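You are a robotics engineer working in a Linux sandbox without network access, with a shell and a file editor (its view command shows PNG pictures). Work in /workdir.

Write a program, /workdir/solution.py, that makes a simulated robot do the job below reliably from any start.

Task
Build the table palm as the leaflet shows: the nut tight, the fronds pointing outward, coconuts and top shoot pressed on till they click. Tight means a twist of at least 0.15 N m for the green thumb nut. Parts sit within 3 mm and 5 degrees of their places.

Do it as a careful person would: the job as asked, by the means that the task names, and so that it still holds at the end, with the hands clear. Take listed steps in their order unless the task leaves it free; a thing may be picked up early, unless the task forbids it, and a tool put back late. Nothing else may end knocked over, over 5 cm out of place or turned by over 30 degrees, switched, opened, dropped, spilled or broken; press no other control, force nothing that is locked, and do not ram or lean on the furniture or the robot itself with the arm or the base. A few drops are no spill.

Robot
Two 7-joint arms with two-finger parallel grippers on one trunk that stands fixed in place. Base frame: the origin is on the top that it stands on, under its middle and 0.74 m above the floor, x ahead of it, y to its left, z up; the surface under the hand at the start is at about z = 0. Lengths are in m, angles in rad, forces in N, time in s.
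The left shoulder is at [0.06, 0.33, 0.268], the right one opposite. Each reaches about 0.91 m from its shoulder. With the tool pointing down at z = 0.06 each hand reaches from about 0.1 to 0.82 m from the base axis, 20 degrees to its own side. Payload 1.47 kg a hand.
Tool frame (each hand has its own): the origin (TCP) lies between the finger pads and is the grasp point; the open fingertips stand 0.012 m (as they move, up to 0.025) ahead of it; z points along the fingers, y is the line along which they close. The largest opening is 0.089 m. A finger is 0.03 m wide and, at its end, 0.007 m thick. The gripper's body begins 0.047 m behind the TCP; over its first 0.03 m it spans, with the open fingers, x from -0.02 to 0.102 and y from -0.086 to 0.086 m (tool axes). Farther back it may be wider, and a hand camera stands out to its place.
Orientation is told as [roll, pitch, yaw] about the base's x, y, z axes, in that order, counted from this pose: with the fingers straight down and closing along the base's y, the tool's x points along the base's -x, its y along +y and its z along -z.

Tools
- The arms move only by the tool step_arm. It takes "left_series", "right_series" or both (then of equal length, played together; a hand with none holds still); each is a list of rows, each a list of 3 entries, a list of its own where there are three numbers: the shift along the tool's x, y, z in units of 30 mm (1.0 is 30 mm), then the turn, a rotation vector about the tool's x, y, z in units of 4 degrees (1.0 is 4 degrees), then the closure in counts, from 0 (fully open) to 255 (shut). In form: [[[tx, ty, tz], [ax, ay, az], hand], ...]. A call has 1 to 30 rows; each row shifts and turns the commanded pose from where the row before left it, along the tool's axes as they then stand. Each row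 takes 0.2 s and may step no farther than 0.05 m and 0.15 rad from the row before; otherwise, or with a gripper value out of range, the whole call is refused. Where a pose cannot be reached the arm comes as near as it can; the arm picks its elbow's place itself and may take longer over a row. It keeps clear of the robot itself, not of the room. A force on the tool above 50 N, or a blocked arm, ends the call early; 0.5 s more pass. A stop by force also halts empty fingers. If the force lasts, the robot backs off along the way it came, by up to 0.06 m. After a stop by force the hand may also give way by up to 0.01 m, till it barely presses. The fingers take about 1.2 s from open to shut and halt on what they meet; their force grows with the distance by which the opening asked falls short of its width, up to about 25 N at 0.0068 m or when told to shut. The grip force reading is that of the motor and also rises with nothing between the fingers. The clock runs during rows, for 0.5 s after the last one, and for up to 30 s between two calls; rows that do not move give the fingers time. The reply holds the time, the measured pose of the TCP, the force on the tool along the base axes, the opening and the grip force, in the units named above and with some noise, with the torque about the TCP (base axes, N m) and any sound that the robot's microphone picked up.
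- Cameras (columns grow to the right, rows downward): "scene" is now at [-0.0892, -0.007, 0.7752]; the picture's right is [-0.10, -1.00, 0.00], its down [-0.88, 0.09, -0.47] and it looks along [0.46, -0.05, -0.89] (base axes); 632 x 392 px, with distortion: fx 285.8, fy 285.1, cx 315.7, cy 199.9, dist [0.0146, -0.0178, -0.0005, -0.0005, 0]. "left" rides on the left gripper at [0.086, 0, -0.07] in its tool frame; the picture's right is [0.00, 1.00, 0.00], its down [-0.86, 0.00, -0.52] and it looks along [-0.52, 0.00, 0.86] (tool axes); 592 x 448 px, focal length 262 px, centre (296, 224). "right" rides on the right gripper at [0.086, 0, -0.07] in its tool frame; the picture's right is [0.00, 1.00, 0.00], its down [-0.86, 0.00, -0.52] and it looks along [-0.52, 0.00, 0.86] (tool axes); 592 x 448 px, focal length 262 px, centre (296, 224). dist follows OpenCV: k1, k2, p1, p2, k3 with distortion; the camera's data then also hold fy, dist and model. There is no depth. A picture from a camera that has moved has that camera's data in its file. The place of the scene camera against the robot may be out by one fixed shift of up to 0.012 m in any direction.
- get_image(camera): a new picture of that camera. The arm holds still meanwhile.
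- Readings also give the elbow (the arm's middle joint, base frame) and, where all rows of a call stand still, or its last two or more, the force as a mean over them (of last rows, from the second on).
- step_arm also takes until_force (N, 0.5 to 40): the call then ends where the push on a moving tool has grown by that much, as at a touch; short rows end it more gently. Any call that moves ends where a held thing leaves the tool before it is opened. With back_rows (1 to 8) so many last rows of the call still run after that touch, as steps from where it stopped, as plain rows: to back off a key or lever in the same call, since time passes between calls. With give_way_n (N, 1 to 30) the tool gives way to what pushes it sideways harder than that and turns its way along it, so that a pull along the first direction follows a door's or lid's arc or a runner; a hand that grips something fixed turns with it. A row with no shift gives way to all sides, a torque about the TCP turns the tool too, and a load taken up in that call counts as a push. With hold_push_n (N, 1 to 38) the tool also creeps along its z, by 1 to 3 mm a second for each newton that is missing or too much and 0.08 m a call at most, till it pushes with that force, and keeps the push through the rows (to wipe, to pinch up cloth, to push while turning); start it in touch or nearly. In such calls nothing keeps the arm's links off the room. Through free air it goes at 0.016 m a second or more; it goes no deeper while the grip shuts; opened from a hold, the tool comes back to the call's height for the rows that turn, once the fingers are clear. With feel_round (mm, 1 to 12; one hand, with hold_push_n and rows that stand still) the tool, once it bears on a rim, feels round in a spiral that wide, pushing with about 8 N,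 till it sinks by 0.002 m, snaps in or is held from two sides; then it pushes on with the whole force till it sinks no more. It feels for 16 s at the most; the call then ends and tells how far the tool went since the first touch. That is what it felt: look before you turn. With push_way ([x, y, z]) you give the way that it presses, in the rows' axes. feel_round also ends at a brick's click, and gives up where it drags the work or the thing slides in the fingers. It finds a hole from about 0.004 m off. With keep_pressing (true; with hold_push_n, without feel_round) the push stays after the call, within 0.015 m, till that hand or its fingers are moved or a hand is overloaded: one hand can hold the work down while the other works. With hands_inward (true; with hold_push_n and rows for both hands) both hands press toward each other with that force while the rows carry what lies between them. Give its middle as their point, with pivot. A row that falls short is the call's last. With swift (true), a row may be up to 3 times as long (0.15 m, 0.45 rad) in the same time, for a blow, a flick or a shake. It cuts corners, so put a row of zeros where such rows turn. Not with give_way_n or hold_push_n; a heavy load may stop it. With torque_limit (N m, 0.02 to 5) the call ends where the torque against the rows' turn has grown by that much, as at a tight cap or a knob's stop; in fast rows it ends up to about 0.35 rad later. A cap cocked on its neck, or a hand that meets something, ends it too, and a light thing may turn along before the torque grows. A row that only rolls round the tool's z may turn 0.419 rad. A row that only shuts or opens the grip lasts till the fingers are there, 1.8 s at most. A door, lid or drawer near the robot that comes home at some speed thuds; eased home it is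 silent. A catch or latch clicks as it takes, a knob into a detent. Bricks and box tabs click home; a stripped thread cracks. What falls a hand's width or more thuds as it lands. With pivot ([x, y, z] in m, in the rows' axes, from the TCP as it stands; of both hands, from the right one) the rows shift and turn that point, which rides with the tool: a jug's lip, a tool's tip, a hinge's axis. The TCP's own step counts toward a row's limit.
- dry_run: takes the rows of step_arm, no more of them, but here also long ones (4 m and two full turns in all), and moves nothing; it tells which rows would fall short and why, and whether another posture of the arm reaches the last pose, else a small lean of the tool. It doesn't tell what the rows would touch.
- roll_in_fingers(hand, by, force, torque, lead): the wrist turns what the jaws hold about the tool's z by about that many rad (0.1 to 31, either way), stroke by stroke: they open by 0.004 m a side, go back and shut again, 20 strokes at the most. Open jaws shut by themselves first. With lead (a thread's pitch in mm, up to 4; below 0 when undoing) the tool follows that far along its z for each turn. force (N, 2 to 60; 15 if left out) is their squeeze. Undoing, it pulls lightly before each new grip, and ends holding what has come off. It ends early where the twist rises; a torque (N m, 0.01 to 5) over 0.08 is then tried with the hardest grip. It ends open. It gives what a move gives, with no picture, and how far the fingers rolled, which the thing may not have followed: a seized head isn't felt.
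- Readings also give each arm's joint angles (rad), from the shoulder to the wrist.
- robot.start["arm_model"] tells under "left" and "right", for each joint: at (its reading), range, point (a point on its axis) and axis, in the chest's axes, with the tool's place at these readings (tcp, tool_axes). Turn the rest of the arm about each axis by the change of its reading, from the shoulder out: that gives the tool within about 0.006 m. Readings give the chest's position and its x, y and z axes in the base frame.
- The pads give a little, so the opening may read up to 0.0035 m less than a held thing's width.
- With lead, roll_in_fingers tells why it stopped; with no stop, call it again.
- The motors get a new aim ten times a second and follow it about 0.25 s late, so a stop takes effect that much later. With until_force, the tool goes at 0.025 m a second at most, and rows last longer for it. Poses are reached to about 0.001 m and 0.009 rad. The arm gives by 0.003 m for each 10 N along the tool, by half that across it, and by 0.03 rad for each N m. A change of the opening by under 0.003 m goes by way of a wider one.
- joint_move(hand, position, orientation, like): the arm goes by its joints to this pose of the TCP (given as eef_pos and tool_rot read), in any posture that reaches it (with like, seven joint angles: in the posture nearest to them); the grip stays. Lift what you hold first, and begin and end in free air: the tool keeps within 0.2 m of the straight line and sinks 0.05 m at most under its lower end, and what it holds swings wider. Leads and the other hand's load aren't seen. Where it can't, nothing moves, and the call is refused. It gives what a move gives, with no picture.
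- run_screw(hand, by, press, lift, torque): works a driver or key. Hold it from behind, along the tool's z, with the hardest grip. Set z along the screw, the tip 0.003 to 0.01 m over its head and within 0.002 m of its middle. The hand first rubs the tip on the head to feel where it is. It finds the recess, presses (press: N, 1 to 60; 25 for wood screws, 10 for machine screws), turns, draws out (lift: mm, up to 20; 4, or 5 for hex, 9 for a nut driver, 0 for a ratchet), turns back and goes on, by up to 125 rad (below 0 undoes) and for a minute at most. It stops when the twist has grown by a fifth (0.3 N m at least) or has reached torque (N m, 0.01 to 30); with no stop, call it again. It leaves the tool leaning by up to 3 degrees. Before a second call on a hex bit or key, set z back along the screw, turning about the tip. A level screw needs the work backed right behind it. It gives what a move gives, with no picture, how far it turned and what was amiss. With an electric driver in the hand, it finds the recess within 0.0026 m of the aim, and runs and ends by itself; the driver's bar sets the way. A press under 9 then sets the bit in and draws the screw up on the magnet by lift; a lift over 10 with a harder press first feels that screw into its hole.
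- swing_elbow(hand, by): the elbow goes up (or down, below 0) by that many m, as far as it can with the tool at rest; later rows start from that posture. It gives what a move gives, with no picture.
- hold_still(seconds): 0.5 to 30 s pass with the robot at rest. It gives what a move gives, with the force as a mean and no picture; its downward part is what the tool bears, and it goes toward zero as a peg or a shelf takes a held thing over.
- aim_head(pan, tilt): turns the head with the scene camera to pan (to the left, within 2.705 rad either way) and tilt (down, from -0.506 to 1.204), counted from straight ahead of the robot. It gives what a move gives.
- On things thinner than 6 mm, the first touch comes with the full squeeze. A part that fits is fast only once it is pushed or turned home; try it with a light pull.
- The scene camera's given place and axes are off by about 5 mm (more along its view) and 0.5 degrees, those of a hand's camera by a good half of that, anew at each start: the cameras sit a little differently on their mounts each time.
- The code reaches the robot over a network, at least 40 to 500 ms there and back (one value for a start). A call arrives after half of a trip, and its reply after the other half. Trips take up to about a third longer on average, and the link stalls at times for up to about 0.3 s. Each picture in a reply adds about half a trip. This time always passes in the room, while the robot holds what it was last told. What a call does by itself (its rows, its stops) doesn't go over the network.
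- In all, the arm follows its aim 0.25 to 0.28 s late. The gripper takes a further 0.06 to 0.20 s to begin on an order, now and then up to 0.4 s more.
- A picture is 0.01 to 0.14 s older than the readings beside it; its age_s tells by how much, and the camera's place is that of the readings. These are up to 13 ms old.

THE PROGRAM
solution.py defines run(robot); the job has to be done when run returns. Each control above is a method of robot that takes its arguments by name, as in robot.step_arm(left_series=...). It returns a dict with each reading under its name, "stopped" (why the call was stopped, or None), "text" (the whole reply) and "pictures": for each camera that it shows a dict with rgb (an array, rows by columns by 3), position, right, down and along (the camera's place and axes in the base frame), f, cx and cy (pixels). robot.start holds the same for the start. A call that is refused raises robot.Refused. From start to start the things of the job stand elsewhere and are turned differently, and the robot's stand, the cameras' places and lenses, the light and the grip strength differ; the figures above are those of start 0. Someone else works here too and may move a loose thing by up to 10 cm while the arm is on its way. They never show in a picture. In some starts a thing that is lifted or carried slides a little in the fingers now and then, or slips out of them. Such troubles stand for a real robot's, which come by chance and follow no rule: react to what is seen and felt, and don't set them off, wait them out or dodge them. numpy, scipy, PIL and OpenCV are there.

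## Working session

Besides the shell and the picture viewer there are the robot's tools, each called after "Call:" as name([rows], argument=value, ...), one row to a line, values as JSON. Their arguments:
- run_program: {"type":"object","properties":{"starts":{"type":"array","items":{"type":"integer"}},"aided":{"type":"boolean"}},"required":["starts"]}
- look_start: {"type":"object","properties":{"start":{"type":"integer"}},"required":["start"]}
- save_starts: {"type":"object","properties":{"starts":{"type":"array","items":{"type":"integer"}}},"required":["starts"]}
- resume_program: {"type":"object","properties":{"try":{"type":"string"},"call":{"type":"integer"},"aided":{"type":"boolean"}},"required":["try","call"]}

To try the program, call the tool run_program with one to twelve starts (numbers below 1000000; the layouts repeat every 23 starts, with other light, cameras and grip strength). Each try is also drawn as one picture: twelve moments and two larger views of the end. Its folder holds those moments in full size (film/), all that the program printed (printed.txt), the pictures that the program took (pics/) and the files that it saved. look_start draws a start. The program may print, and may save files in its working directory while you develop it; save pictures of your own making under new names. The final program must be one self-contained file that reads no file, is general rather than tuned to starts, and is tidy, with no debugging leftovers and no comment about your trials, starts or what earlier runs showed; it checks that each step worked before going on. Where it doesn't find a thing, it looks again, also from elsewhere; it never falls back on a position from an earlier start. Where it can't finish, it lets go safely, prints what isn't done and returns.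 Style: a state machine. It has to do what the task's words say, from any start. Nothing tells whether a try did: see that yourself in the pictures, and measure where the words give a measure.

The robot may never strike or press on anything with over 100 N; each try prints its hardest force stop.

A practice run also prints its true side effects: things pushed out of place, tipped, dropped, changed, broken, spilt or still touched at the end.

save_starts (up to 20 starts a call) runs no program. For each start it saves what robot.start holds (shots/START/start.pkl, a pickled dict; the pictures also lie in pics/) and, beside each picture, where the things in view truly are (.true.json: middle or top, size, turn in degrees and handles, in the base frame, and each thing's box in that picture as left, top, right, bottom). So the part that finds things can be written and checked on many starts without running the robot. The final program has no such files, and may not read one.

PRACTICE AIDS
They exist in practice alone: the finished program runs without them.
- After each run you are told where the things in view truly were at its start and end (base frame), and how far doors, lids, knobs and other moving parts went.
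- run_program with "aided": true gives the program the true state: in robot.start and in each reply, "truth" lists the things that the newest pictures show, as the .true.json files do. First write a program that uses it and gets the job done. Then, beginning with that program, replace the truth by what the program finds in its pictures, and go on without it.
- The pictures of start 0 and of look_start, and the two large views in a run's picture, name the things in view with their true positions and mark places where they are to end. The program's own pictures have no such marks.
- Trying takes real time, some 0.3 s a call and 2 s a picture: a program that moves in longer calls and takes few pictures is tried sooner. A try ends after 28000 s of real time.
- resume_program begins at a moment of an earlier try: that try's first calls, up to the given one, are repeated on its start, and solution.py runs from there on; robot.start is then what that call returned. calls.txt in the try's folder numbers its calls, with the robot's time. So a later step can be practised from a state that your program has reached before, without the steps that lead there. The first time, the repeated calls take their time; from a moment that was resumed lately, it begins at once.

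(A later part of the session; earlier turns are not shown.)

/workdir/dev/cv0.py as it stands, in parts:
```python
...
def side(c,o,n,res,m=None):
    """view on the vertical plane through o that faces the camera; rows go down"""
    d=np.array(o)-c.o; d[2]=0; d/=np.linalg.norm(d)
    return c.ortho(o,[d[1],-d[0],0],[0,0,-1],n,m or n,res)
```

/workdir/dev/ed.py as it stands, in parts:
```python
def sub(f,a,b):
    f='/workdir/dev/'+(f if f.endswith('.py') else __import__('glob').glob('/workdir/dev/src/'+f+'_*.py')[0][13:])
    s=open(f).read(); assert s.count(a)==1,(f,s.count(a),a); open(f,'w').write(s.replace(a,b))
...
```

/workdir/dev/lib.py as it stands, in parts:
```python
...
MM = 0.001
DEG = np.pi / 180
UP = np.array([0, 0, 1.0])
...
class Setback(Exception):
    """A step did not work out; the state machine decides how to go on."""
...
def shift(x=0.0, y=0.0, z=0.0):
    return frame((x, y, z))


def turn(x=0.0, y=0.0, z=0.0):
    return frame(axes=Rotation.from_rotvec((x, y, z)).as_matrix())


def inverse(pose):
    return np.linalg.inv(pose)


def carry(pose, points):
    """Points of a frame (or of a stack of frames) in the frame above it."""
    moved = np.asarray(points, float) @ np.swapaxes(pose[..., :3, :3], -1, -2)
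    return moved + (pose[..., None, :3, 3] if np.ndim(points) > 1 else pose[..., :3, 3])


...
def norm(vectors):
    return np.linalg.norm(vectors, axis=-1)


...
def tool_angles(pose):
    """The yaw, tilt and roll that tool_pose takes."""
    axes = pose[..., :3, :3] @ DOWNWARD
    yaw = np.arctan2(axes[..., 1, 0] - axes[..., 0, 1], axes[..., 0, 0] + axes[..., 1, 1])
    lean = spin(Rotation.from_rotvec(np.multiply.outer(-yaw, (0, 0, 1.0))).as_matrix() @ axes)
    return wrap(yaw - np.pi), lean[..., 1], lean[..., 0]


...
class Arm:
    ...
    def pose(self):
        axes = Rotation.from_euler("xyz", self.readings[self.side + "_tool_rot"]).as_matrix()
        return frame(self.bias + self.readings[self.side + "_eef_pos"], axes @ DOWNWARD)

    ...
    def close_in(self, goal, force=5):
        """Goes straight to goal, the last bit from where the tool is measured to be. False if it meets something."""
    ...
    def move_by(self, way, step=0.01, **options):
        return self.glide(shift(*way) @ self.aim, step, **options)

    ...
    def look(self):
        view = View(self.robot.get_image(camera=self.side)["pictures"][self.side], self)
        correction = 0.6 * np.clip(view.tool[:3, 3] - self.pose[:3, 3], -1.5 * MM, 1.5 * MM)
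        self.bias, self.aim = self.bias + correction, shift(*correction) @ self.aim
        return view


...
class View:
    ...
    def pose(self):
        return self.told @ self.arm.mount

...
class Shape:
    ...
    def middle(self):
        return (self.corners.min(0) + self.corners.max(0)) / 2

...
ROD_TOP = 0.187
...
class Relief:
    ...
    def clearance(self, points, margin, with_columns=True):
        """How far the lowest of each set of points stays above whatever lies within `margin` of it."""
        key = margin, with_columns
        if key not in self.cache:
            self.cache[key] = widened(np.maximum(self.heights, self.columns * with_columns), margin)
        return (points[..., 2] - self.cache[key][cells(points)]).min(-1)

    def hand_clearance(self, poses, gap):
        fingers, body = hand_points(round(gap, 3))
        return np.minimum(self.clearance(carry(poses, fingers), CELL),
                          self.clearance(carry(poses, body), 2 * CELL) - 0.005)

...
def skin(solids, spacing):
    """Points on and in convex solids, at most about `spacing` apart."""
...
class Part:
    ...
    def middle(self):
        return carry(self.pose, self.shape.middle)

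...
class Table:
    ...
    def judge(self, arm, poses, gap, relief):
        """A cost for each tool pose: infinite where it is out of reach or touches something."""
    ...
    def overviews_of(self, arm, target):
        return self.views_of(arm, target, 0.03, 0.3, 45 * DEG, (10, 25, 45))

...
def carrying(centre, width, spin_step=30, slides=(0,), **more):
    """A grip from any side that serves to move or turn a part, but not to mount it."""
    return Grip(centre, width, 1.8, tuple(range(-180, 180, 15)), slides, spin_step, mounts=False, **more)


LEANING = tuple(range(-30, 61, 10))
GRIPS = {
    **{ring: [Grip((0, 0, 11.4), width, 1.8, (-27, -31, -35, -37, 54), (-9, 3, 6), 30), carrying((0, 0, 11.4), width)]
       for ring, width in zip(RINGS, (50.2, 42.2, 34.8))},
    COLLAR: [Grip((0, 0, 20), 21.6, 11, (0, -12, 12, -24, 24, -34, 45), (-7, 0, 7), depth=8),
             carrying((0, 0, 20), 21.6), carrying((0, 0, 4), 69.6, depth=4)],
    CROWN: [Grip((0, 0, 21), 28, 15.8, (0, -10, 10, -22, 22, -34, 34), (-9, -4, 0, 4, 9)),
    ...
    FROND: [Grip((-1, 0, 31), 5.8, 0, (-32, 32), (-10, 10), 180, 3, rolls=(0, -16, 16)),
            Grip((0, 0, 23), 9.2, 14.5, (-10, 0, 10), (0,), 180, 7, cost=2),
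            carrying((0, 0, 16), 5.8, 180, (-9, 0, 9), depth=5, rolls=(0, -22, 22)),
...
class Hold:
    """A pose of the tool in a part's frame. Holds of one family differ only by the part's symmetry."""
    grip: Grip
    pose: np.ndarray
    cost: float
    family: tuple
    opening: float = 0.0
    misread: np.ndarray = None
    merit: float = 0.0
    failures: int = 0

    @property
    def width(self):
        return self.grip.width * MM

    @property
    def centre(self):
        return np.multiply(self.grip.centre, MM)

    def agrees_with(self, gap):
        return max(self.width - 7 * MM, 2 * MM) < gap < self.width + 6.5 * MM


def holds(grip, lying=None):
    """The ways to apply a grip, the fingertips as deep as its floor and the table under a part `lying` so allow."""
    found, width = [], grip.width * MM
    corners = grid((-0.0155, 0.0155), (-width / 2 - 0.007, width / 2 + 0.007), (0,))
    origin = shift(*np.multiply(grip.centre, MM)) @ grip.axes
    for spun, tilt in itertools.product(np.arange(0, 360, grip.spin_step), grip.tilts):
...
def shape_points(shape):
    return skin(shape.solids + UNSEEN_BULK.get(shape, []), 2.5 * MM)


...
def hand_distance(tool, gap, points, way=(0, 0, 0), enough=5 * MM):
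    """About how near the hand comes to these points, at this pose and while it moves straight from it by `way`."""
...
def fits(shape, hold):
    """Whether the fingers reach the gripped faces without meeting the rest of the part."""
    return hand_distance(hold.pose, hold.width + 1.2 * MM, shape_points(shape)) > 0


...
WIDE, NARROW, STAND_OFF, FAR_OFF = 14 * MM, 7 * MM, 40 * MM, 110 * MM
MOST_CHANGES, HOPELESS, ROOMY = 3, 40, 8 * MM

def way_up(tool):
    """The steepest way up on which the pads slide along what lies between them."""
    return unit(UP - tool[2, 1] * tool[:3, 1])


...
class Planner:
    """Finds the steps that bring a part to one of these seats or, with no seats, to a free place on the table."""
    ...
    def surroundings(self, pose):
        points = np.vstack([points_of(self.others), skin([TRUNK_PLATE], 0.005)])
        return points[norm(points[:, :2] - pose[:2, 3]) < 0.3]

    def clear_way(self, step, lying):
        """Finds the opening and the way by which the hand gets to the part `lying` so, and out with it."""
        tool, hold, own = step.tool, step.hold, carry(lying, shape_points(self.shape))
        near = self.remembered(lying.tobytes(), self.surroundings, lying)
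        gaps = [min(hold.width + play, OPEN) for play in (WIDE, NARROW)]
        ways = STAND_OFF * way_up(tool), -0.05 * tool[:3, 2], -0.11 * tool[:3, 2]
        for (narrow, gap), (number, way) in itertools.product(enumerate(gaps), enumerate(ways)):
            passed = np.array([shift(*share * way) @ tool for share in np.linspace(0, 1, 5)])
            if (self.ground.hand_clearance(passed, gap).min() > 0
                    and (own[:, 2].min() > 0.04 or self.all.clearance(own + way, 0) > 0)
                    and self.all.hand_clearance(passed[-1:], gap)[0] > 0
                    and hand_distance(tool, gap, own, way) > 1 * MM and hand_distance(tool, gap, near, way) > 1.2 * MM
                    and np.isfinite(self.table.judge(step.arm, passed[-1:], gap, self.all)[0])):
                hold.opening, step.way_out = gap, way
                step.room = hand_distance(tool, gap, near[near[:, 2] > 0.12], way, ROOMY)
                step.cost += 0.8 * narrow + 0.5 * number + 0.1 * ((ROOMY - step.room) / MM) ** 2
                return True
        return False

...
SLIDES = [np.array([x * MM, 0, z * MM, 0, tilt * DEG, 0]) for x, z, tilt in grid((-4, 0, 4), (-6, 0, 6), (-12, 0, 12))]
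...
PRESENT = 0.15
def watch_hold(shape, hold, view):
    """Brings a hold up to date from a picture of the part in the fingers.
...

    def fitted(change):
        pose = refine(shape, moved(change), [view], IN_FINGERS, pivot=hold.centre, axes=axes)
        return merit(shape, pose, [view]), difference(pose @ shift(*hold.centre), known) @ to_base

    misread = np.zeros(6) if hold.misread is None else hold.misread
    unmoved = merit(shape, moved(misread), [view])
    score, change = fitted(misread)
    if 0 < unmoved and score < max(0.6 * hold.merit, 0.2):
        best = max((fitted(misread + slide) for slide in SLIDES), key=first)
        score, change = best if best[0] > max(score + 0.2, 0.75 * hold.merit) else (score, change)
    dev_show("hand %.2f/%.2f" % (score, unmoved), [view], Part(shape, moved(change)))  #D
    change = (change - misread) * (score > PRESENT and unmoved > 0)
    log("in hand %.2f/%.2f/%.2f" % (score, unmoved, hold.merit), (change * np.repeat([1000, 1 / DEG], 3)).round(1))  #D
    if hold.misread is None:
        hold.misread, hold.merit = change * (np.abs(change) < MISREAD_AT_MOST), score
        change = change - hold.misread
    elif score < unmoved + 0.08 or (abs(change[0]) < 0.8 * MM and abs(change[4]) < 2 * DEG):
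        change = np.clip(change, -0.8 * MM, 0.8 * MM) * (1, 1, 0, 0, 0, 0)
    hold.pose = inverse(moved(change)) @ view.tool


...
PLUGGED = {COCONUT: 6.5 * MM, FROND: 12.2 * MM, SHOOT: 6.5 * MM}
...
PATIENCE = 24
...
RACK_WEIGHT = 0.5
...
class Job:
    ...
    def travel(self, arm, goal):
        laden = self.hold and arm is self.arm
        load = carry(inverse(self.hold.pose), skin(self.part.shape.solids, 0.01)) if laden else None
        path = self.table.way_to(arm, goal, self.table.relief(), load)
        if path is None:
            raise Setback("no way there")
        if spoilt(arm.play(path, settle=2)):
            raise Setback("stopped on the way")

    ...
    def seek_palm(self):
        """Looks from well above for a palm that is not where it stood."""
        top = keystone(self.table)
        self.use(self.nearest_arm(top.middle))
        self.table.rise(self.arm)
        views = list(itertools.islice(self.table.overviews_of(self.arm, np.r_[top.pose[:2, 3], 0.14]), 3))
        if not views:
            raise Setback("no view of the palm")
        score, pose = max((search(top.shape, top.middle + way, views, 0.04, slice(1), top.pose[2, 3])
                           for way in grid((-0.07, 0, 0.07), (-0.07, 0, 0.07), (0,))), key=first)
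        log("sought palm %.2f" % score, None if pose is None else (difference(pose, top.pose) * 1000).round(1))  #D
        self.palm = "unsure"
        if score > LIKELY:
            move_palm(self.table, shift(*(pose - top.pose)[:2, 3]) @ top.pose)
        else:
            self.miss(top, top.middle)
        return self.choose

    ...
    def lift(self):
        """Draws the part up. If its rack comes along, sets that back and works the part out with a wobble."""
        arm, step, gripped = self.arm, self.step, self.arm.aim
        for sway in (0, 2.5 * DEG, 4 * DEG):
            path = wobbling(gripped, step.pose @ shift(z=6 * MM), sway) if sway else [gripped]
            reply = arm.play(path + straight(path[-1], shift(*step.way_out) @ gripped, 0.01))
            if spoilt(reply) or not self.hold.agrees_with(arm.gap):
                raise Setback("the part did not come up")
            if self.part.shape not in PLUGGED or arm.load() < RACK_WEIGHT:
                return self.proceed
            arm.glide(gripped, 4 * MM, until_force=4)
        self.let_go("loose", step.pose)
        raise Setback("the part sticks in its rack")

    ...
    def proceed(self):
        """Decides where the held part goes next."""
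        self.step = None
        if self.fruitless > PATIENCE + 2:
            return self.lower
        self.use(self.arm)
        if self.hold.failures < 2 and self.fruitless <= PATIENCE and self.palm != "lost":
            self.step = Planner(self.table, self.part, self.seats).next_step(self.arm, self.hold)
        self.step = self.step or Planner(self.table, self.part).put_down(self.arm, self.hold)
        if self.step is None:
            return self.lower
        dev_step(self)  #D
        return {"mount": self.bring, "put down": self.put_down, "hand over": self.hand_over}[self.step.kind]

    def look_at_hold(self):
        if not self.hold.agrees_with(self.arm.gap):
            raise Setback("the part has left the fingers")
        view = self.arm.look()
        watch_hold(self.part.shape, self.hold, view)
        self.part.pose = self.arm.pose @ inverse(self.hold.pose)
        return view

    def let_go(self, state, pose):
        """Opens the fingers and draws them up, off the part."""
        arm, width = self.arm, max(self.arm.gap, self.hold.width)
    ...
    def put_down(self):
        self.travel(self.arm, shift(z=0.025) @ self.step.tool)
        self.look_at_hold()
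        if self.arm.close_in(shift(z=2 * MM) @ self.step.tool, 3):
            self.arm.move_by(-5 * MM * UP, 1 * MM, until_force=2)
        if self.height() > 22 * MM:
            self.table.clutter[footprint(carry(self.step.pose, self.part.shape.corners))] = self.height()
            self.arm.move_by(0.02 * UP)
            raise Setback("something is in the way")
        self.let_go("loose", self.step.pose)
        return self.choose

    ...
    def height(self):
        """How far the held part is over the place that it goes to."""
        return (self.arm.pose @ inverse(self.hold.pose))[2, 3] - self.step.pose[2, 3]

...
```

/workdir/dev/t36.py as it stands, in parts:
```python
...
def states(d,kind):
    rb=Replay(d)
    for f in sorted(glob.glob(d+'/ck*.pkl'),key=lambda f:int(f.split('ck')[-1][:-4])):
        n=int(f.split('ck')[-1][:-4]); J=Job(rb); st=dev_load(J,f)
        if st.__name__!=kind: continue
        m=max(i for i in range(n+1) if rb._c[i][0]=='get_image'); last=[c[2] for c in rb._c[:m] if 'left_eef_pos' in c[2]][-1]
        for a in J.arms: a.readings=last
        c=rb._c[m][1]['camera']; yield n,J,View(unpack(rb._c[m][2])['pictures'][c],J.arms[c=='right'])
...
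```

View /workdir/runs/027_start182/film.png

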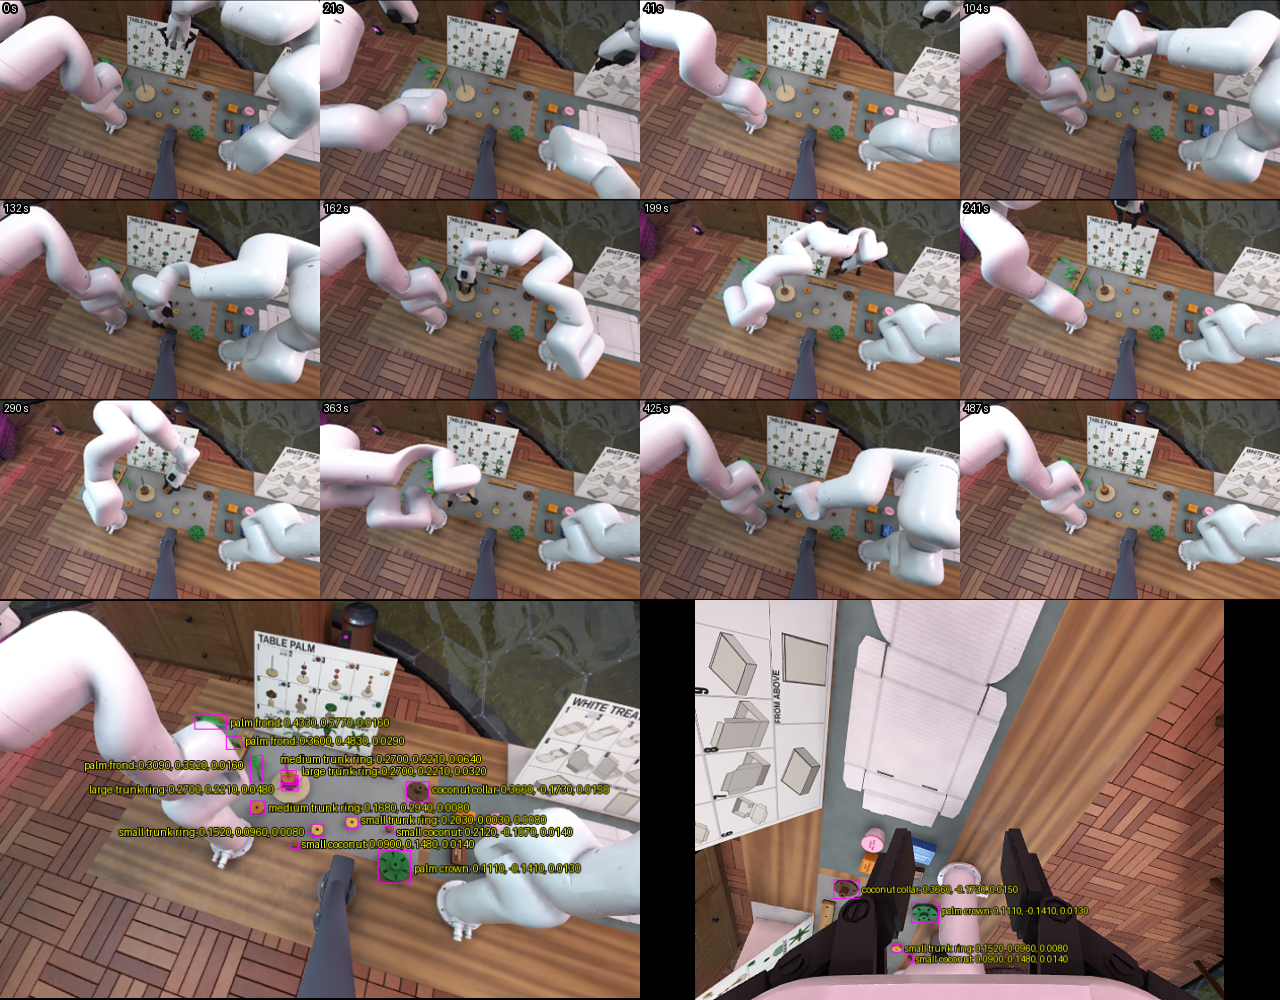

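```bash
cd /workdir/dev; export OMP_NUM_THREADS=1 OPENBLAS_NUM_THREADS=1; cat t36.py | head -30; cat t26.py; timeout 300 python3 u14.py 027_start182 183 167 294; cat src/g_terrain.py | sed -n '/^class Relief/,$p'; cat src/d_hand.py
```

```text
from lib import *
import lib,glob
lib.log=lambda *a:None; lib.dev_show=lambda *a:None
def states(d,kind):
    rb=Replay(d)
    for f in sorted(glob.glob(d+'/ck*.pkl'),key=lambda f:int(f.split('ck')[-1][:-4])):
        n=int(f.split('ck')[-1][:-4]); J=Job(rb); st=dev_load(J,f)
        if st.__name__!=kind: continue
        m=max(i for i in range(n+1) if rb._c[i][0]=='get_image'); last=[c[2] for c in rb._c[:m] if 'left_eef_pos' in c[2]][-1]
        for a in J.arms: a.readings=last
        c=rb._c[m][1]['camera']; yield n,J,View(unpack(rb._c[m][2])['pictures'][c],J.arms[c=='right'])
if __name__=='__main__':
  for d in sorted(glob.glob('/workdir/runs/%s*'%sys.argv[1])):
    o=[]
    for n,J,v in states(d,'enter'):
        top=max([p for p in J.table.those('built') if p.shape not in PLUGGED and p.shape is not NUT],key=lambda p:p.pose[2,3])
        w=v.without(J.part.solids); pose=refine(top.shape,top.pose,[w],ON_TABLE)
        far=max(merit(top.shape,refine(top.shape,shift(*c)@top.pose,[w],ON_TABLE),[w]) for c in circle(.02,0,6))
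        o.append('%s>%s %.2f/%.2f/%.2f %.1f'%(J.part.shape.name[:3],top.shape.name[:3],merit(top.shape,top.pose,[w]),merit(top.shape,pose,[w]),far,norm(pose[:2,3]-top.pose[:2,3])*1000))
    print(d[-2:],' | '.join(o))
from lib import *
import lib
SH={k.name:k for k in KIT}
lib.log=lambda *a:None
def load(s):
    rb=Replay(__import__('glob').glob('../runs/0[01][89]_start%d'%s)[0]); J=Job(rb); T=J.table
    P,T.clutter=pickle.load(open('lay/lay%d.pkl'%s,'rb')); T.parts=[Part(SH[n],p,confirmed=True) for n,p in P]; T.top=footprint(np.array([p.middle for p in T.parts]),.04)
    base=T.those('loose',BASE)[0]; base.state='built'; base.pose=shift(*base.pose[:2,3]); J.palm='seen'; J.inspected=True; return J
def nm(q,shape): return '%s:%s%.1f %s%d/%d'%(q.kind[0],q.arm.side[0],q.cost,'abcdef'[GRIPS[shape].index(q.hold.grip)],*q.hold.family[2:4])
if __name__=='__main__':
  for s in map(int,sys.argv[1:]):
    J=load(s); T=J.table; out=[]; t=time.time()
    for rnd in range(40):
        t1=time.time(); st=J.choose()
        if st.__name__=='survey': out.append('MISSING '+shape_due(T).name); T.parts.append(Part(shape_due(T),free_seats(T,shape_due(T))[0],'built')); continue
        if st.__name__!='locate': break
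        p=J.part; shape=p.shape; q=J.step or Planner(T,p,J.seats).first_step(); tl=angle_between(p.pose[:3,2],UP)/DEG
        if not q:
            out.append('%s NONE %s t%d %.0fs'%(shape.name.upper(),(p.middle[:2]*1000).round(),tl,time.time()-t1)); p.pose=J.seats[0]; p.state='built'; continue
        txt=[nm(q,shape)]; c0=q.cost; J.arm=q.arm
        while q and q.kind in('take','hand over') and len(txt)<6:
            p.state='held'; q=Planner(T,p,J.seats).next_step(q.arm,q.hold); txt.append(nm(q,shape) if q else 'LOST')
        if not q: p.pose=J.seats[0]; p.state='built'
        else: p.pose=q.pose; p.state='built' if q.kind=='mount' else 'loose'
        if len(txt)>2 or p.state=='loose' or c0>3.5 or not q: out.append('%s %s t%d %.0fs'%(shape.name[:2],' '.join(txt),tl,time.time()-t1))
    print(s,'%.0fs'%(time.time()-t),st.__name__,' | '.join(out),flush=True)
183 base [0.27  0.22  0.056] [array([0.06 , 0.33 , 0.268]), array([ 0.06 , -0.33 ,  0.268])]
medium ring [[ 0.996  0.094  0.     0.169]
 [-0.094  0.996  0.     0.294]
 [-0.    -0.     1.    -0.   ]
 [ 0.     0.     0.     1.   ]]
near built medium ring [270. 220.  64.]
near loose small ring [151.  97.   8.]
near built large ring [270. 220.  32.]
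near loose frond [307. 352.  15.]
near built large ring [270. 220.  48.]
near loose frond [216. 440.  15.]
near built base [270. 220.  93.]
near loose frond [309. 482.  30.]
near loose coconut [ 90. 148.  14.]
a 0 left 108 108 clear 51 reach 40 ok 16 way 0 lowest -0.0
a 0 right 108 108 clear 51 reach 66 ok 20 way 0 lowest -0.0
b 0 left 60 60 clear 18 reach 4 ok 2 way 0 lowest -0.0
b 0 right 60 60 clear 18 reach 49 ok 4 way 0 lowest -0.0
class Relief:
    """Heights over the table, for keeping clear of things."""

    def __init__(self, heights, columns):
        self.heights, self.columns, self.cache = heights, columns, {}

    def clearance(self, points, margin, with_columns=True):
        """How far the lowest of each set of points stays above whatever lies within `margin` of it."""
        key = margin, with_columns
        if key not in self.cache:
            self.cache[key] = widened(np.maximum(self.heights, self.columns * with_columns), margin)
        return (points[..., 2] - self.cache[key][cells(points)]).min(-1)

    def hand_clearance(self, poses, gap):
        fingers, body = hand_points(round(gap, 3))
        return np.minimum(self.clearance(carry(poses, fingers), CELL),
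                          self.clearance(carry(poses, body), 2 * CELL) - 0.005)

    def arm_clearance(self, links):
        return self.clearance(links, 0.056, with_columns=False) - 0.056

    def open_sight(self, eyes, target, radius):
        """Whether nothing stands between each eye and a thing of this radius."""
        way = eyes - target
        steps = np.arange(radius + 0.012, 0.3, CELL)[:, None, None]
        points = target + np.minimum(steps, norm(way)[:, None]) * unit(way)
        return self.clearance(points.swapaxes(0, 1), 2 * CELL) > 0


def skin(solids, spacing):
    """Points on and in convex solids, at most about `spacing` apart."""
    points = []
    for solid in solids:
        for corners in solid[ConvexHull(solid).simplices]:
            count = int(np.ceil(norm(corners - np.roll(corners, 1, 0)).max() / spacing))
            shares = np.array([(a, b, count - a - b) for a in range(count + 1) for b in range(count + 1 - a)]) / count
            points.append(shares @ corners)
    points = np.vstack(solids + points)
    return points[np.unique(np.rint(points / spacing), axis=0, return_index=True)[1]]


@lru_cache(maxsize=None)
def hand_outline(gap):
    return np.vstack(hand_solids(gap) + [skin(hand_solids(gap), 0.035)])


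@lru_cache(maxsize=None)
def hand_points(gap):
    solids = hand_solids(gap)
    return (np.vstack([solids[0], solids[2], skin([solids[0], solids[2]], 0.006)]),
            skin([solids[1], solids[3], *solids[4:]], 0.016))


# ---------------------------------------------------------------- the hand's own shape

@lru_cache(maxsize=500)
def hand_solids(gap):
    """Corners of convex pieces that make up the hand, in the tool's frame."""
    tip, half = fingertip(gap), gap / 2
    solids = []
    for side in (1, -1):
        finger = np.vstack([grid((-.016, .016), (half + .0016, half + .007), (tip - .0013, tip - .038)),
                            grid((-.0145, .0145), (half,), (tip, tip - .036)),
                            grid((-.008, .008), (half + .012,), (tip - .015, tip - .04))])
        link = np.vstack([grid((-.012, .012), (half + .004, half + .017), (tip - .038,)),
                          grid((-.015, .015), (max(half - .006, 0), half + .038), (tip - .064,)),
                          grid((-.019, .019), (0, .055 + .7 * half), (-.068,)),
                          grid((-.022, .022), (0, .052), (-.1,))])
        solids += [finger * (1, side, 1), link * (1, side, 1)]
    body = np.vstack([grid((-.021, .029), (-.049, .049), (-.045,)), grid((-.028, .033), (-.05, .05), (-.09,)),
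                      grid((-.036, .036), (-.053, .053), (-.17,))])
    back = grid((-.054, -.03), (-.017, .017), (-.08, -.117))
    camera, bracket = (np.array([(x, y, z) for x, z in profile for y in (-width, width)]) for width, profile in (
        (.022, ((.112, -.086), (.097, -.062), (.068, -.077), (.085, -.101))),
        (.012, ((.085, -.099), (.076, -.083), (.033, -.106), (.033, -.123)))))
    wrist = lathe((.045, -.17), (.045, -.3), corners=8)
    return solids + [body, back, camera, bracket, wrist]


def finger_shape(gap):
    """The two pads and the plates that bear them, as the hand's camera sees them."""
    tip, half = fingertip(gap), gap / 2
    rounding = circle(2.5 * MM, 0, 12)[:, :2]
    pad = [(x + dx, y, tip + z + dz) for x, y, z in grid((-.012, .012), (half, half + .002), (-.0025, -.032))
           for dx, dz in rounding]
    plate = grid((-.0159, .0159), (half + .0016, half + .0069), (tip - .0013, tip - .036))
    return Shape("fingers", [np.array(solid) * (1, side, 1) for solid in (pad, plate) for side in (1, -1)])


def calibrate(arm, views):
    """Finds how the camera really sits on the hand, from pictures of the open fingers."""
    fingers, tip = finger_shape(np.mean([view.gap for view in views])), fingertip(OPEN)
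    placed, best = np.eye(4), -1.0
    for depth in np.arange(-20, 21, 2.5) * MM:
        trial = shift(*(LENS[:3, 2] * depth))
        evidence = []
        for view in views:
            points, normals, _ = fingers.outline(view, view.tool @ trial)
            pixels = view.project(carry(view.tool @ trial, points))
            dark = np.uint8(255 * np.clip((110 - view.colour.max(2)) / 40, 0, 1))
            ends = points[:, 2] > tip - np.where(points[:, 0] > 0, 0.012, 0.03)
            evidence.append(edge_evidence(view, dark, pixels[ends], normals[ends], 36))
        evidence = np.mean(evidence, 0)
        if evidence.max() > best:
            best, offset = evidence.max(), np.unravel_index(evidence.argmax(), evidence.shape)[::-1]
            distance = views[0].local(carry(views[0].tool @ trial, (0, 0, tip - 0.008)))[2]
            placed = shift(*(LENS[:3, :2] @ (np.array(offset) - 36) * distance / views[0].focal)) @ trial
    start, change = placed @ shift(z=tip), np.zeros(6)
    for reach in (4, 3, 2, 1.5):
        found = []
        for view in views:
            match = matches(fingers, view.tool @ nudged(start, change) @ shift(z=-tip), view, reach,
                            np.ones_like(view.rgb[..., 0]))
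            match[3] *= match[0][:, 2] > tip - np.where(match[0][:, 0] > 0, 0.012, 0.03)
            found.append(match)

        def residuals(values):
            trial = nudged(start, values) @ shift(z=-tip)
            return np.concatenate([misfit(view, view.tool @ trial, match) for view, match in zip(views, found)])

        change = solve(residuals, change, np.array([.005] * 3 + [.002, .002, .002]), reach / 5)
    arm.mount = inverse(LENS) @ inverse(nudged(start, change) @ shift(z=-tip)) @ LENS
    return best
```

```bash
cd /workdir/dev; export OMP_NUM_THREADS=1 OPENBLAS_NUM_THREADS=1; cat > v3.py <<'E'
from t36 import *
d='/workdir/runs/'+sys.argv[1]
for n,J,v in states(d,'choose'):
    if n>=int(sys.argv[2]): break
T=J.table; xy=np.array([float(x) for x in sys.argv[3:5]])/1000
p=min(T.parts,key=lambda p:norm(p.middle[:2]-xy)); p.failures=[]
pl=Planner(T,p); lying=p.pose; own=carry(lying,shape_points(p.shape)); near=pl.surroundings(lying)
for grip in GRIPS[p.shape]:
    A=[h for h in holds(grip,lying) if fits(p.shape,h)]
    for arm in T.arms:
        tools=lying@np.array([h.pose for h in A]); c=T.judge(arm,tools,A[0].width+NARROW,pl.ground)
        for h,x,tool in zip(A,c,tools):
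            if not np.isfinite(x): continue
            gap=h.width+NARROW; o=[]
            for way in (STAND_OFF*way_up(tool),-0.05*tool[:3,2],-0.11*tool[:3,2]):
                passed=np.array([shift(*s*way)@tool for s in np.linspace(0,1,5)])
                o.append('g%4.0f own%4.0f end%4.0f hd%4.1f/%5.1f j%4.1f'%(1e3*pl.ground.hand_clearance(passed,gap).min(),1e3*pl.all.clearance(own+way,0),1e3*pl.all.hand_clearance(passed[-1:],gap)[0],1e3*hand_distance(tool,gap,own,way),1e3*hand_distance(tool,gap,near,way),T.judge(arm,passed[-1:],gap,pl.all)[0]))
            print(arm.side[0],'ab'[GRIPS[p.shape].index(grip)],h.family[2:4],'yaw %4.0f'%(tool_angles(tool)[0]/DEG),'c%.1f'%x,' | '.join(o))
E
timeout 300 python3 v3.py 027_start182 183 167 294
```

```text
l a (-27, 3) yaw   -5 c2.7 g   3 own  40 end -15 hd 3.5/  5.0 j inf | g   3 own  45 end -37 hd 3.5/  5.0 j inf | g   3 own  93 end -18 hd 3.5/ -3.6 j inf
l a (-27, 6) yaw   -5 c3.2 g   3 own  40 end  -1 hd 3.5/  5.0 j inf | g   3 own  45 end -37 hd 3.5/  5.0 j inf | g   3 own  93 end -13 hd 3.5/ -0.9 j inf
l a (-31, 3) yaw   -5 c2.4 g   3 own  40 end -34 hd 3.5/  5.0 j inf | g   3 own  43 end -60 hd 3.5/  5.0 j inf | g   3 own  78 end -40 hd 3.5/-10.4 j inf
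l a (-31, 6) yaw   -5 c2.9 g   3 own  40 end -21 hd 3.5/  5.0 j inf | g   3 own  43 end -45 hd 3.5/  5.0 j inf | g   3 own  78 end -40 hd 3.5/ -8.9 j inf
l a (-35, 3) yaw   -5 c2.0 g   3 own  40 end -53 hd 3.5/  5.0 j inf | g   3 own  41 end -77 hd 3.5/  1.2 j inf | g   3 own  67 end -52 hd 3.5/-12.5 j inf
l a (-35, 6) yaw   -5 c2.5 g   3 own  40 end -41 hd 3.5/  5.0 j inf | g   3 own  41 end -67 hd 3.5/  3.3 j inf | g   3 own  67 end -52 hd 3.5/-12.5 j inf
l a (-37, 3) yaw   -5 c1.8 g   3 own  40 end -56 hd 3.5/  3.1 j inf | g   3 own  40 end -80 hd 3.5/ -0.9 j inf | g   3 own  65 end -55 hd 3.5/-12.5 j inf
l a (-37, 6) yaw   -5 c2.3 g   3 own  40 end -56 hd 3.5/  3.1 j inf | g   3 own  40 end -80 hd 3.5/  0.8 j inf | g   3 own  65 end -55 hd 3.5/-12.5 j inf
l a (-27, 3) yaw  -35 c3.0 g   3 own  40 end-108 hd 3.5/-20.0 j inf | g   3 own  45 end -94 hd 3.5/ -3.9 j inf | g   3 own  75 end -10 hd 3.5/ -3.9 j inf
l a (-27, 6) yaw  -35 c3.5 g   3 own  40 end-108 hd 3.5/-20.2 j inf | g   3 own  45 end -94 hd 3.5/ -0.9 j inf | g   3 own  75 end -10 hd 3.5/ -0.9 j inf
l a (-31, 3) yaw  -35 c2.6 g   3 own  40 end-116 hd 3.5/ -4.4 j inf | g   3 own  43 end -96 hd 3.5/-18.6 j inf | g   3 own  71 end -34 hd 3.5/ -3.5 j inf
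l a (-31, 6) yaw  -35 c3.1 g   3 own  40 end-116 hd 3.5/ -0.9 j inf | g   3 own  43 end-103 hd 3.5/-15.6 j inf | g   3 own  71 end -34 hd 3.5/ -1.3 j inf
l a (-35, 3) yaw  -35 c2.3 g   3 own  40 end-125 hd 3.5/-14.7 j inf | g   3 own  41 end -97 hd 3.5/-30.9 j inf | g   3 own  67 end -52 hd 3.5/ -4.8 j inf
l a (-35, 6) yaw  -35 c2.8 g   3 own  40 end-125 hd 3.5/-11.0 j inf | g   3 own  41 end-105 hd 3.5/-27.9 j inf | g   3 own  67 end -52 hd 3.5/ -4.8 j inf
l a (-37, 3) yaw  -35 c2.1 g   3 own  40 end-129 hd 3.5/-19.6 j inf | g   3 own  40 end -69 hd 3.5/-35.2 j inf | g   3 own  65 end -56 hd 3.5/ -4.8 j inf
l a (-37, 6) yaw  -35 c2.6 g   3 own  40 end-129 hd 3.5/-15.8 j inf | g   3 own  40 end-102 hd 3.5/-32.2 j inf | g   3 own  65 end -56 hd 3.5/ -4.8 j inf
r a (-27, 3) yaw   -5 c1.0 g   3 own  40 end -15 hd 3.5/  5.0 j inf | g   3 own  45 end -37 hd 3.5/  5.0 j inf | g   3 own  93 end -18 hd 3.5/ -3.6 j inf
r a (-27, 6) yaw   -5 c1.4 g   3 own  40 end  -1 hd 3.5/  5.0 j inf | g   3 own  45 end -37 hd 3.5/  5.0 j inf | g   3 own  93 end -13 hd 3.5/ -0.9 j inf
r a (-31, 3) yaw   -5 c0.9 g   3 own  40 end -34 hd 3.5/  5.0 j inf | g   3 own  43 end -60 hd 3.5/  5.0 j inf | g   3 own  78 end -40 hd 3.5/-10.4 j inf
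r a (-31, 6) yaw   -5 c1.3 g   3 own  40 end -21 hd 3.5/  5.0 j inf | g   3 own  43 end -45 hd 3.5/  5.0 j inf | g   3 own  78 end -40 hd 3.5/ -8.9 j inf
r a (-35, 3) yaw   -5 c0.7 g   3 own  40 end -53 hd 3.5/  5.0 j inf | g   3 own  41 end -77 hd 3.5/  1.2 j inf | g   3 own  67 end -52 hd 3.5/-12.5 j inf
r a (-35, 6) yaw   -5 c1.2 g   3 own  40 end -41 hd 3.5/  5.0 j inf | g   3 own  41 end -67 hd 3.5/  3.3 j inf | g   3 own  67 end -52 hd 3.5/-12.5 j inf
r a (-37, 3) yaw   -5 c0.7 g   3 own  40 end -56 hd 3.5/  3.1 j inf | g   3 own  40 end -80 hd 3.5/ -0.9 j inf | g   3 own  65 end -55 hd 3.5/-12.5 j inf
r a (-37, 6) yaw   -5 c1.1 g   3 own  40 end -56 hd 3.5/  3.1 j inf | g   3 own  40 end -80 hd 3.5/  0.8 j inf | g   3 own  65 end -55 hd 3.5/-12.5 j inf
r a (-31, 3) yaw   25 c3.9 g   3 own  40 end  30 hd 3.5/ -3.0 j inf | g   3 own  43 end  31 hd 3.5/ -3.0 j inf | g   3 own  94 end  84 hd 3.5/ -3.0 j inf
r a (54, -9) yaw  145 c1.5 g   3 own  40 end-115 hd 3.5/-44.5 j inf | g   3 own  25 end-116 hd 3.5/ -2.5 j inf | g   3 own  -7 end -78 hd 3.5/ -2.5 j inf
r a (54, -9) yaw  175 c1.1 g   3 own  40 end -83 hd 3.5/ -7.2 j inf | g   3 own  29 end-112 hd 3.5/-11.1 j inf | g   3 own  42 end -66 hd 3.5/-12.5 j inf
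r a (-37, 3) yaw  -65 c3.3 g   3 own  40 end -56 hd 3.5/  2.1 j inf | g   3 own  40 end -80 hd 3.5/ -1.7 j inf | g   3 own  65 end -60 hd 3.5/-14.6 j inf
r a (-27, 3) yaw  -35 c1.2 g   3 own  40 end-108 hd 3.5/-20.0 j inf | g   3 own  45 end -94 hd 3.5/ -3.9 j inf | g   3 own  75 end -10 hd 3.5/ -3.9 j inf
r a (-27, 6) yaw  -35 c1.7 g   3 own  40 end-108 hd 3.5/-20.2 j inf | g   3 own  45 end -94 hd 3.5/ -0.9 j inf | g   3 own  75 end -10 hd 3.5/ -0.9 j inf
r a (-31, 3) yaw  -35 c1.1 g   3 own  40 end-116 hd 3.5/ -4.4 j inf | g   3 own  43 end -96 hd 3.5/-18.6 j inf | g   3 own  71 end -34 hd 3.5/ -3.5 j inf
r a (-31, 6) yaw  -35 c1.6 g   3 own  40 end-116 hd 3.5/ -0.9 j inf | g   3 own  43 end-103 hd 3.5/-15.6 j inf | g   3 own  71 end -34 hd 3.5/ -1.3 j inf
r a (-35, 3) yaw  -35 c1.0 g   3 own  40 end-125 hd 3.5/-14.7 j inf | g   3 own  41 end -97 hd 3.5/-30.9 j inf | g   3 own  67 end -52 hd 3.5/ -4.8 j inf
r a (-35, 6) yaw  -35 c1.5 g   3 own  40 end-125 hd 3.5/-11.0 j inf | g   3 own  41 end-105 hd 3.5/-27.9 j inf | g   3 own  67 end -52 hd 3.5/ -4.8 j inf
r a (-37, 3) yaw  -35 c1.0 g   3 own  40 end-129 hd 3.5/-19.6 j inf | g   3 own  40 end -69 hd 3.5/-35.2 j inf | g   3 own  65 end -56 hd 3.5/ -4.8 j inf
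r a (-37, 6) yaw  -35 c1.4 g   3 own  40 end-129 hd 3.5/-15.8 j inf | g   3 own  40 end-102 hd 3.5/-32.2 j inf | g   3 own  65 end -56 hd 3.5/ -4.8 j inf
l b (-30, 0) yaw   -5 c2.0 g   3 own  40 end -33 hd 3.5/  5.0 j inf | g   3 own  43 end -58 hd 3.5/  5.0 j inf | g   3 own  79 end -38 hd 3.5/-10.7 j inf
l b (-30, 0) yaw  -35 c2.3 g   3 own  40 end-114 hd 3.5/ -5.3 j inf | g   3 own  43 end -93 hd 3.5/-17.9 j inf | g   3 own  72 end -43 hd 3.5/ -3.5 j inf
r b (-30, 0) yaw   -5 c0.5 g   3 own  40 end -33 hd 3.5/  5.0 j inf | g   3 own  43 end -58 hd 3.5/  5.0 j inf | g   3 own  79 end -38 hd 3.5/-10.7 j inf
r b (-30, 0) yaw   25 c3.5 g   3 own  40 end  32 hd 3.5/ -2.1 j 3.7 | g   3 own  43 end  33 hd 3.5/ -2.1 j inf | g   3 own  95 end  87 hd 3.5/ -2.1 j inf
r b (-30, 0) yaw  -65 c3.2 g   3 own  40 end -33 hd 3.5/  4.7 j inf | g   3 own  43 end -49 hd 3.5/  4.6 j inf | g   3 own  79 end -44 hd 3.5/-11.5 j inf
r b (-30, 0) yaw  -35 c0.7 g   3 own  40 end-114 hd 3.5/ -5.3 j inf | g   3 own  43 end -93 hd 3.5/-17.9 j inf | g   3 own  72 end -43 hd 3.5/ -3.5 j inf
```

```bash
cd /workdir/dev; cp -r src src_027; cat > e28.py <<'E'
from ed import *
sub('j','''LEANING = tuple(range(-30, 61, 10))
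''','''LEANING = tuple(range(-30, 61, 10))
HOPELESS = 40  # a cost from which on a plan is only a last resort
''')
sub('j','''MOST_CHANGES, HOPELESS, ROOMY = 3, 40, 8 * MM''','''MOST_CHANGES, ROOMY = 3, 8 * MM''')
sub('j','''(-9, 3, 6), 30), carrying((0, 0, 11.4), width)]
''','''(-9, 3, 6), 30),
              carrying((0, 0, 11.4), width / np.cos(15 * DEG), 15)]
''')
sub('j','''(0,), 180, 7, cost=2),''','''(0,), 180, 7, cost=HOPELESS),''')
sub('j','''    failures: int = 0

    @property
    def width''','''    failures: int = 0
    astray: bool = False

    @property
    def width''')
sub('j','''    def agrees_with(self, gap):
        return max(self.width - 7 * MM, 2 * MM) < gap < self.width + 6.5 * MM
''','''    def agrees_with(self, gap):
        return max(self.width - 7 * MM, 2 * MM) < gap < self.width + 6.5 * MM

    def load(self, shape):
        """Points all over the part, in the tool's frame; if it has gone astray, wherever it may have swung to."""
        centre, points = (carry(inverse(self.pose), points) for points in (self.centre, skin(shape.solids, 0.01)))
        swings = (-70, -35, 0, 35, 70) if self.astray else (0,)
        return np.vstack([centre + carry(turn(y=swing * DEG), points - centre) for swing in swings])
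''')
sub('j','''        ways = STAND_OFF * way_up(tool), -0.05 * tool[:3, 2], -0.11 * tool[:3, 2]
''','''        ways = STAND_OFF * way_up(tool), -0.05 * tool[:3, 2], -FAR_OFF * tool[:3, 2], FAR_OFF * way_up(tool)
''')
sub('k','''    if 0 < unmoved and score < max(0.6 * hold.merit, 0.2):
        best = max((fitted(misread + slide) for slide in SLIDES), key=first)
        score, change = best if best[0] > max(score + 0.2, 0.75 * hold.merit) else (score, change)
''','''    if (unmoved > 0 or hold.merit > PRESENT) and score < max(0.6 * hold.merit, 0.2):
        best = max((fitted(misread + slide) for slide in SLIDES), key=first)
        score, change = best if best[0] > max(score + 0.2, 0.75 * hold.merit) else (score, change)
    hold.astray = hold.merit > PRESENT and score < 0.35 * hold.merit
''')
sub('k','''    change = (change - misread) * (score > PRESENT and unmoved > 0)
''','''    change = (change - misread) * (score > PRESENT and (unmoved > 0 or hold.merit > PRESENT) and not hold.astray)
''')
sub('m','''        laden = self.hold and arm is self.arm
        load = carry(inverse(self.hold.pose), skin(self.part.shape.solids, 0.01)) if laden else None
''','''        load = self.hold.load(self.part.shape) if self.hold and arm is self.arm else None
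''')
sub('m','''self.table.overviews_of(self.arm, np.r_[top.pose[:2, 3], 0.14]), 3))''','''self.table.overviews_of(self.arm, np.r_[top.pose[:2, 3], ROD_TOP]), 3))''')
sub('m','''            if self.part.shape not in PLUGGED or arm.load() < RACK_WEIGHT:
                return self.proceed
''','''            if self.part.shape not in PLUGGED or arm.load() < RACK_WEIGHT:
                self.look_at_hold()
                return self.proceed
''')
sub('m','''        if self.hold.failures < 2 and self.fruitless <= PATIENCE and self.palm != "lost":
''','''        if self.hold.failures < 2 and not self.hold.astray and self.fruitless <= PATIENCE and self.palm != "lost":
''')
sub('m','''        view = self.arm.look()
        watch_hold(self.part.shape, self.hold, view)
        self.part.pose = self.arm.pose @ inverse(self.hold.pose)
        return view
''','''        view = self.arm.look()
        watch_hold(self.part.shape, self.hold, view)
        self.part.pose = self.arm.pose @ inverse(self.hold.pose)
        if self.hold.astray:
            raise Setback("the part has swung in the fingers")
        return view
''')
sub('m','''        self.travel(self.arm, shift(z=0.025) @ self.step.tool)
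        self.look_at_hold()
        if self.arm.close_in(shift(z=2 * MM) @ self.step.tool, 3):
            self.arm.move_by(-5 * MM * UP, 1 * MM, until_force=2)
        if self.height() > 22 * MM:
''','''        sag = 1.5 * self.part.shape.radius * self.hold.astray
        self.travel(self.arm, shift(z=0.025 + sag) @ self.step.tool)
        if not self.hold.astray:
            self.look_at_hold()
        if self.arm.close_in(shift(z=2 * MM) @ self.step.tool, 3):
            self.arm.move_by(-5 * MM * UP, 1 * MM, until_force=2)
        if self.height() > 22 * MM + sag:
''')
E
python3 e28.py; sed -n '/^def merit/,/^def /p' src/e_fit.py; cat src/i_find.py
```

```text
# ---------------------------------------------------------------- finding the parts

LIKELY, SURE = 0.25, 0.58
LYING = np.array([0.004, 0.004, 0.0012, 0.012, 0.012, 0.15])
ON_TABLE = np.array([0.003, 0.003, 1e-6, 1e-6, 1e-6, 0.1])
PROPPED = np.array([0.005, 0.005, 0.004, 0.2, 0.2, 0.15])


def leeway(shape):
    return PROPPED if shape is FROND else LYING


def merit(shape, pose, views):
    """How well the better of these pictures bear a pose out; the others may have something in the way."""
    maps = [evidence(shape, pose, view.coarse(pose[:3, 3]), 4) for view in views]
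    scores = sorted((scores[3:6, 3:6].max() - 0.7 * np.quantile(scores, 0.3) for scores in maps), reverse=True)
    return float(np.mean(scores[:max(2, (2 * len(scores) + 2) // 3)]))


def best_shift(shape, pose, view, radius):
    """The pose shifted level, by up to about `radius`, to where a picture bears it out best; and how well."""
    middle = carry(pose, shape.middle)
    view = view.coarse(middle)
    reach = int(np.clip(radius * view.focal / norm(view.eye - middle), 3, 40))
    scores = evidence(shape, pose, view, reach, 60)
    offset = np.array(np.unravel_index(scores.argmax(), scores.shape)[::-1]) - reach
    return scores.max(), shift(*view.on_level(view.project(middle) + offset, middle[2]) - middle) @ pose


def search(shape, place, views, radius, rests=slice(None), level=0.0):
    """The merit and pose of the best fit that lies within `radius` of a place. The first picture guides the search."""
    guesses, ground = [], shift(*place[:2], level)
    for lies in shape.lies[rests]:
        guesses += sorted((best_shift(shape, ground @ lie, views[0], radius) for lie in lies), key=first)[-2:]
    least = max(0.28, 0.8 * max(map(first, guesses), default=0))
    coarse = [view.coarse(ground[:3, 3]) for view in views]
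    poses = [refine(shape, pose, coarse, leeway(shape), (3, 2, 1.5))
             for score, pose in sorted(guesses, key=first)[-5:] if score > least]
    return max([(merit(shape, pose, views), pose) for pose in poses], key=first, default=(-np.inf, None))


def sighted_near(part, views):
    """The merit and pose of a part near where it is thought to be, on the table or not.

    Jagged edges can hold a fit fast in the wrong place, so it is also tried from a little aside."""
    shape, coarse = part.shape, [view.coarse(part.middle) for view in views]
    pose = refine(shape, part.pose, views, PROPPED)
    score, pose = max(search(shape, part.middle, views, 0.015), (merit(shape, pose, views) - 0.05, pose), key=first)
    for _ in range(3):
        fits = [refine(shape, shift(*way) @ pose, coarse, PROPPED, (4, 3, 2, 1.5))
                for way in 5 * MM * np.r_[np.eye(3), -np.eye(3)]]
        best = max(((merit(shape, fit, views), fit) for fit in fits), key=first)
        if best[0] < score + 0.04:
            break
        score, pose = best
    return score, pose


def likely_places(shape, scans):
    """Places where the scans saw something low of the shape's colour, the clearest first."""
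    seen = np.zeros(MAP_CELLS, np.float32)
    for scan in scans:
        low = (scan.points[:, 2] > scan.level + 0.007) & (scan.points[:, 2] < 0.06)
        own = np.zeros(MAP_CELLS, np.float32)
        np.maximum.at(own, cells(scan.points[low]), shape.likeness(hue(scan.colours[low])))
        seen += own
    width = 0.009 if shape in (FROND, BASE) else max(0.4 * shape.radius, 0.006)
    seen = np.sqrt(seen)
    if shape is BASE:
        distance = np.hypot(*np.mgrid[-18:19, -18:19]) * CELL
        rim, inside = np.abs(distance - 0.062) < 0.006, distance < 0.046
        seen = cv2.filter2D(seen, -1, rim / rim.sum() - inside / inside.sum())
    seen = cv2.GaussianBlur(seen, (0, 0), 1 if shape is BASE else width / CELL)
    peaks = np.argwhere((seen == widened(seen, 2 * width)) & (seen > 0.16))
    return [MAP_CORNER + (peak + 0.5) * CELL for peak in sorted(peaks, key=lambda peak: -seen[tuple(peak)])]


def clearest_views(views, place, radius, relief, count=5):
    """The pictures that show all of a place, near and with nothing in the way."""
    target = np.r_[place[:2], 0.015]
    views = [view for view in views if view.local(target)[2] > 0.05
             and view.shows(view.project(circle(radius, 0.015, 8, place))).all()]
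    if not views:
        return []
    eyes = np.array([view.eye for view in views])
    costs = norm(eyes - target) + 0.1 * angle_between(eyes - target, (0, 0, 1))
    costs += 1.0 * ~relief.open_sight(eyes, target + (0, 0, 0.02), radius)
    chosen = []
    while len(chosen) < count and costs.min() < 1.0:
        best = costs.argmin()
        chosen.append(views[best])
        costs += 0.1 * (norm(eyes - eyes[best]) < 0.1)
        costs[best] = np.inf
    return chosen


def overlap(one, other):
    """Whether two parts would take up the same room."""
    if norm(one.middle[:2] - other.middle[:2]) > one.shape.radius + other.shape.radius:
        return False
    masks = one.footprint, other.footprint
    return (masks[0] & masks[1]).sum() > 0.4 * min(mask.sum() for mask in masks)


def hemmed_in(part, relief):
    """How much of the table round a part is covered: what looks like a part on or in another thing is none."""
    own = np.uint8(part.footprint)
    round_it = widened(own, 0.02) > widened(own, 0.008)
    return np.mean(np.maximum(relief.heights, relief.columns)[round_it] > 0.009)


def find_parts(scans, wanted, known, relief):
    """Parts in these scans besides the known ones: as many of each shape as `wanted`, and two runners-up."""
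    views, fits, found = [view for scan in scans for view in scan.views], [], []
    for rests in (slice(1), slice(1, None)):
        for shape in wanted:
            for place in likely_places(shape, scans)[:12 if shape is BASE else 200]:
                sure = [part for part in found if part.score > SURE]
                if sum(part.shape is shape for part in sure) == wanted[shape] and rests.start:
                    break
                if any(norm(part.middle[:2] - place) < part.shape.radius and part.footprint[cells(place)]
                       for part in known + sure):
                    continue
                clearest = clearest_views(views, place, min(shape.radius, 0.065), relief)
                radius = {BASE: 0.012, FROND: 0.026}.get(shape, 0.01 + 0.55 * shape.radius)
                score, pose = search(shape, place, clearest, radius, rests) if clearest else (0, None)
                if score > LIKELY:
                    fits.append(Part(shape, grounded(shape, pose), score=score))
                    fits[-1].score -= 0.3 * max(hemmed_in(fits[-1], relief) - 0.15, 0)
                    found = best_of(fits, wanted, known)
    find_parts.fits = fits  #D
    return found + best_of(fits, dict.fromkeys(wanted, 2), known + found)


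def grounded(shape, pose):
    """The pose, set on the table if it is nearly there."""
    lowest = carry(pose, shape.corners)[:, 2].min()
    return shift(z=-lowest) @ pose if lowest < 2 * MM else pose


def best_of(fits, wanted, known):
    """The best fits that leave each other room, no more of a shape than wanted."""
    chosen = []
    for part in sorted(fits, key=lambda fit: -fit.score):
        lacking = wanted.get(part.shape, 0) - sum(other.shape is part.shape for other in chosen)
        if lacking > 0 and not any(overlap(part, other) for other in known + chosen):
            chosen.append(part)
    return chosen


def settled(shape, pose, views):
    """The pose as the full pictures give it. A part that lies as it would on the bare table is laid exactly so."""
    pose = refine(shape, pose, views, np.maximum(leeway(shape), [0, 0, 0.003, 0.05, 0.05, 0]), (3, 2, 1.5))
    if (shape is not FROND and abs(pose[2, 2]) > np.cos(6 * DEG)
            and abs(carry(pose, shape.corners)[:, 2].min()) < 3.5 * MM):
        lie = shape.resting(UPRIGHT if pose[2, 2] > 0 else UPSIDE_DOWN)
        pose = shift(*carry(pose, shape.middle)[:2]) @ turn(z=heading(pose[:, 0]) - heading(lie[:, 0])) @ lie
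        pose = refine(shape, pose, views, ON_TABLE, (2, 1.5))
    return pose
```

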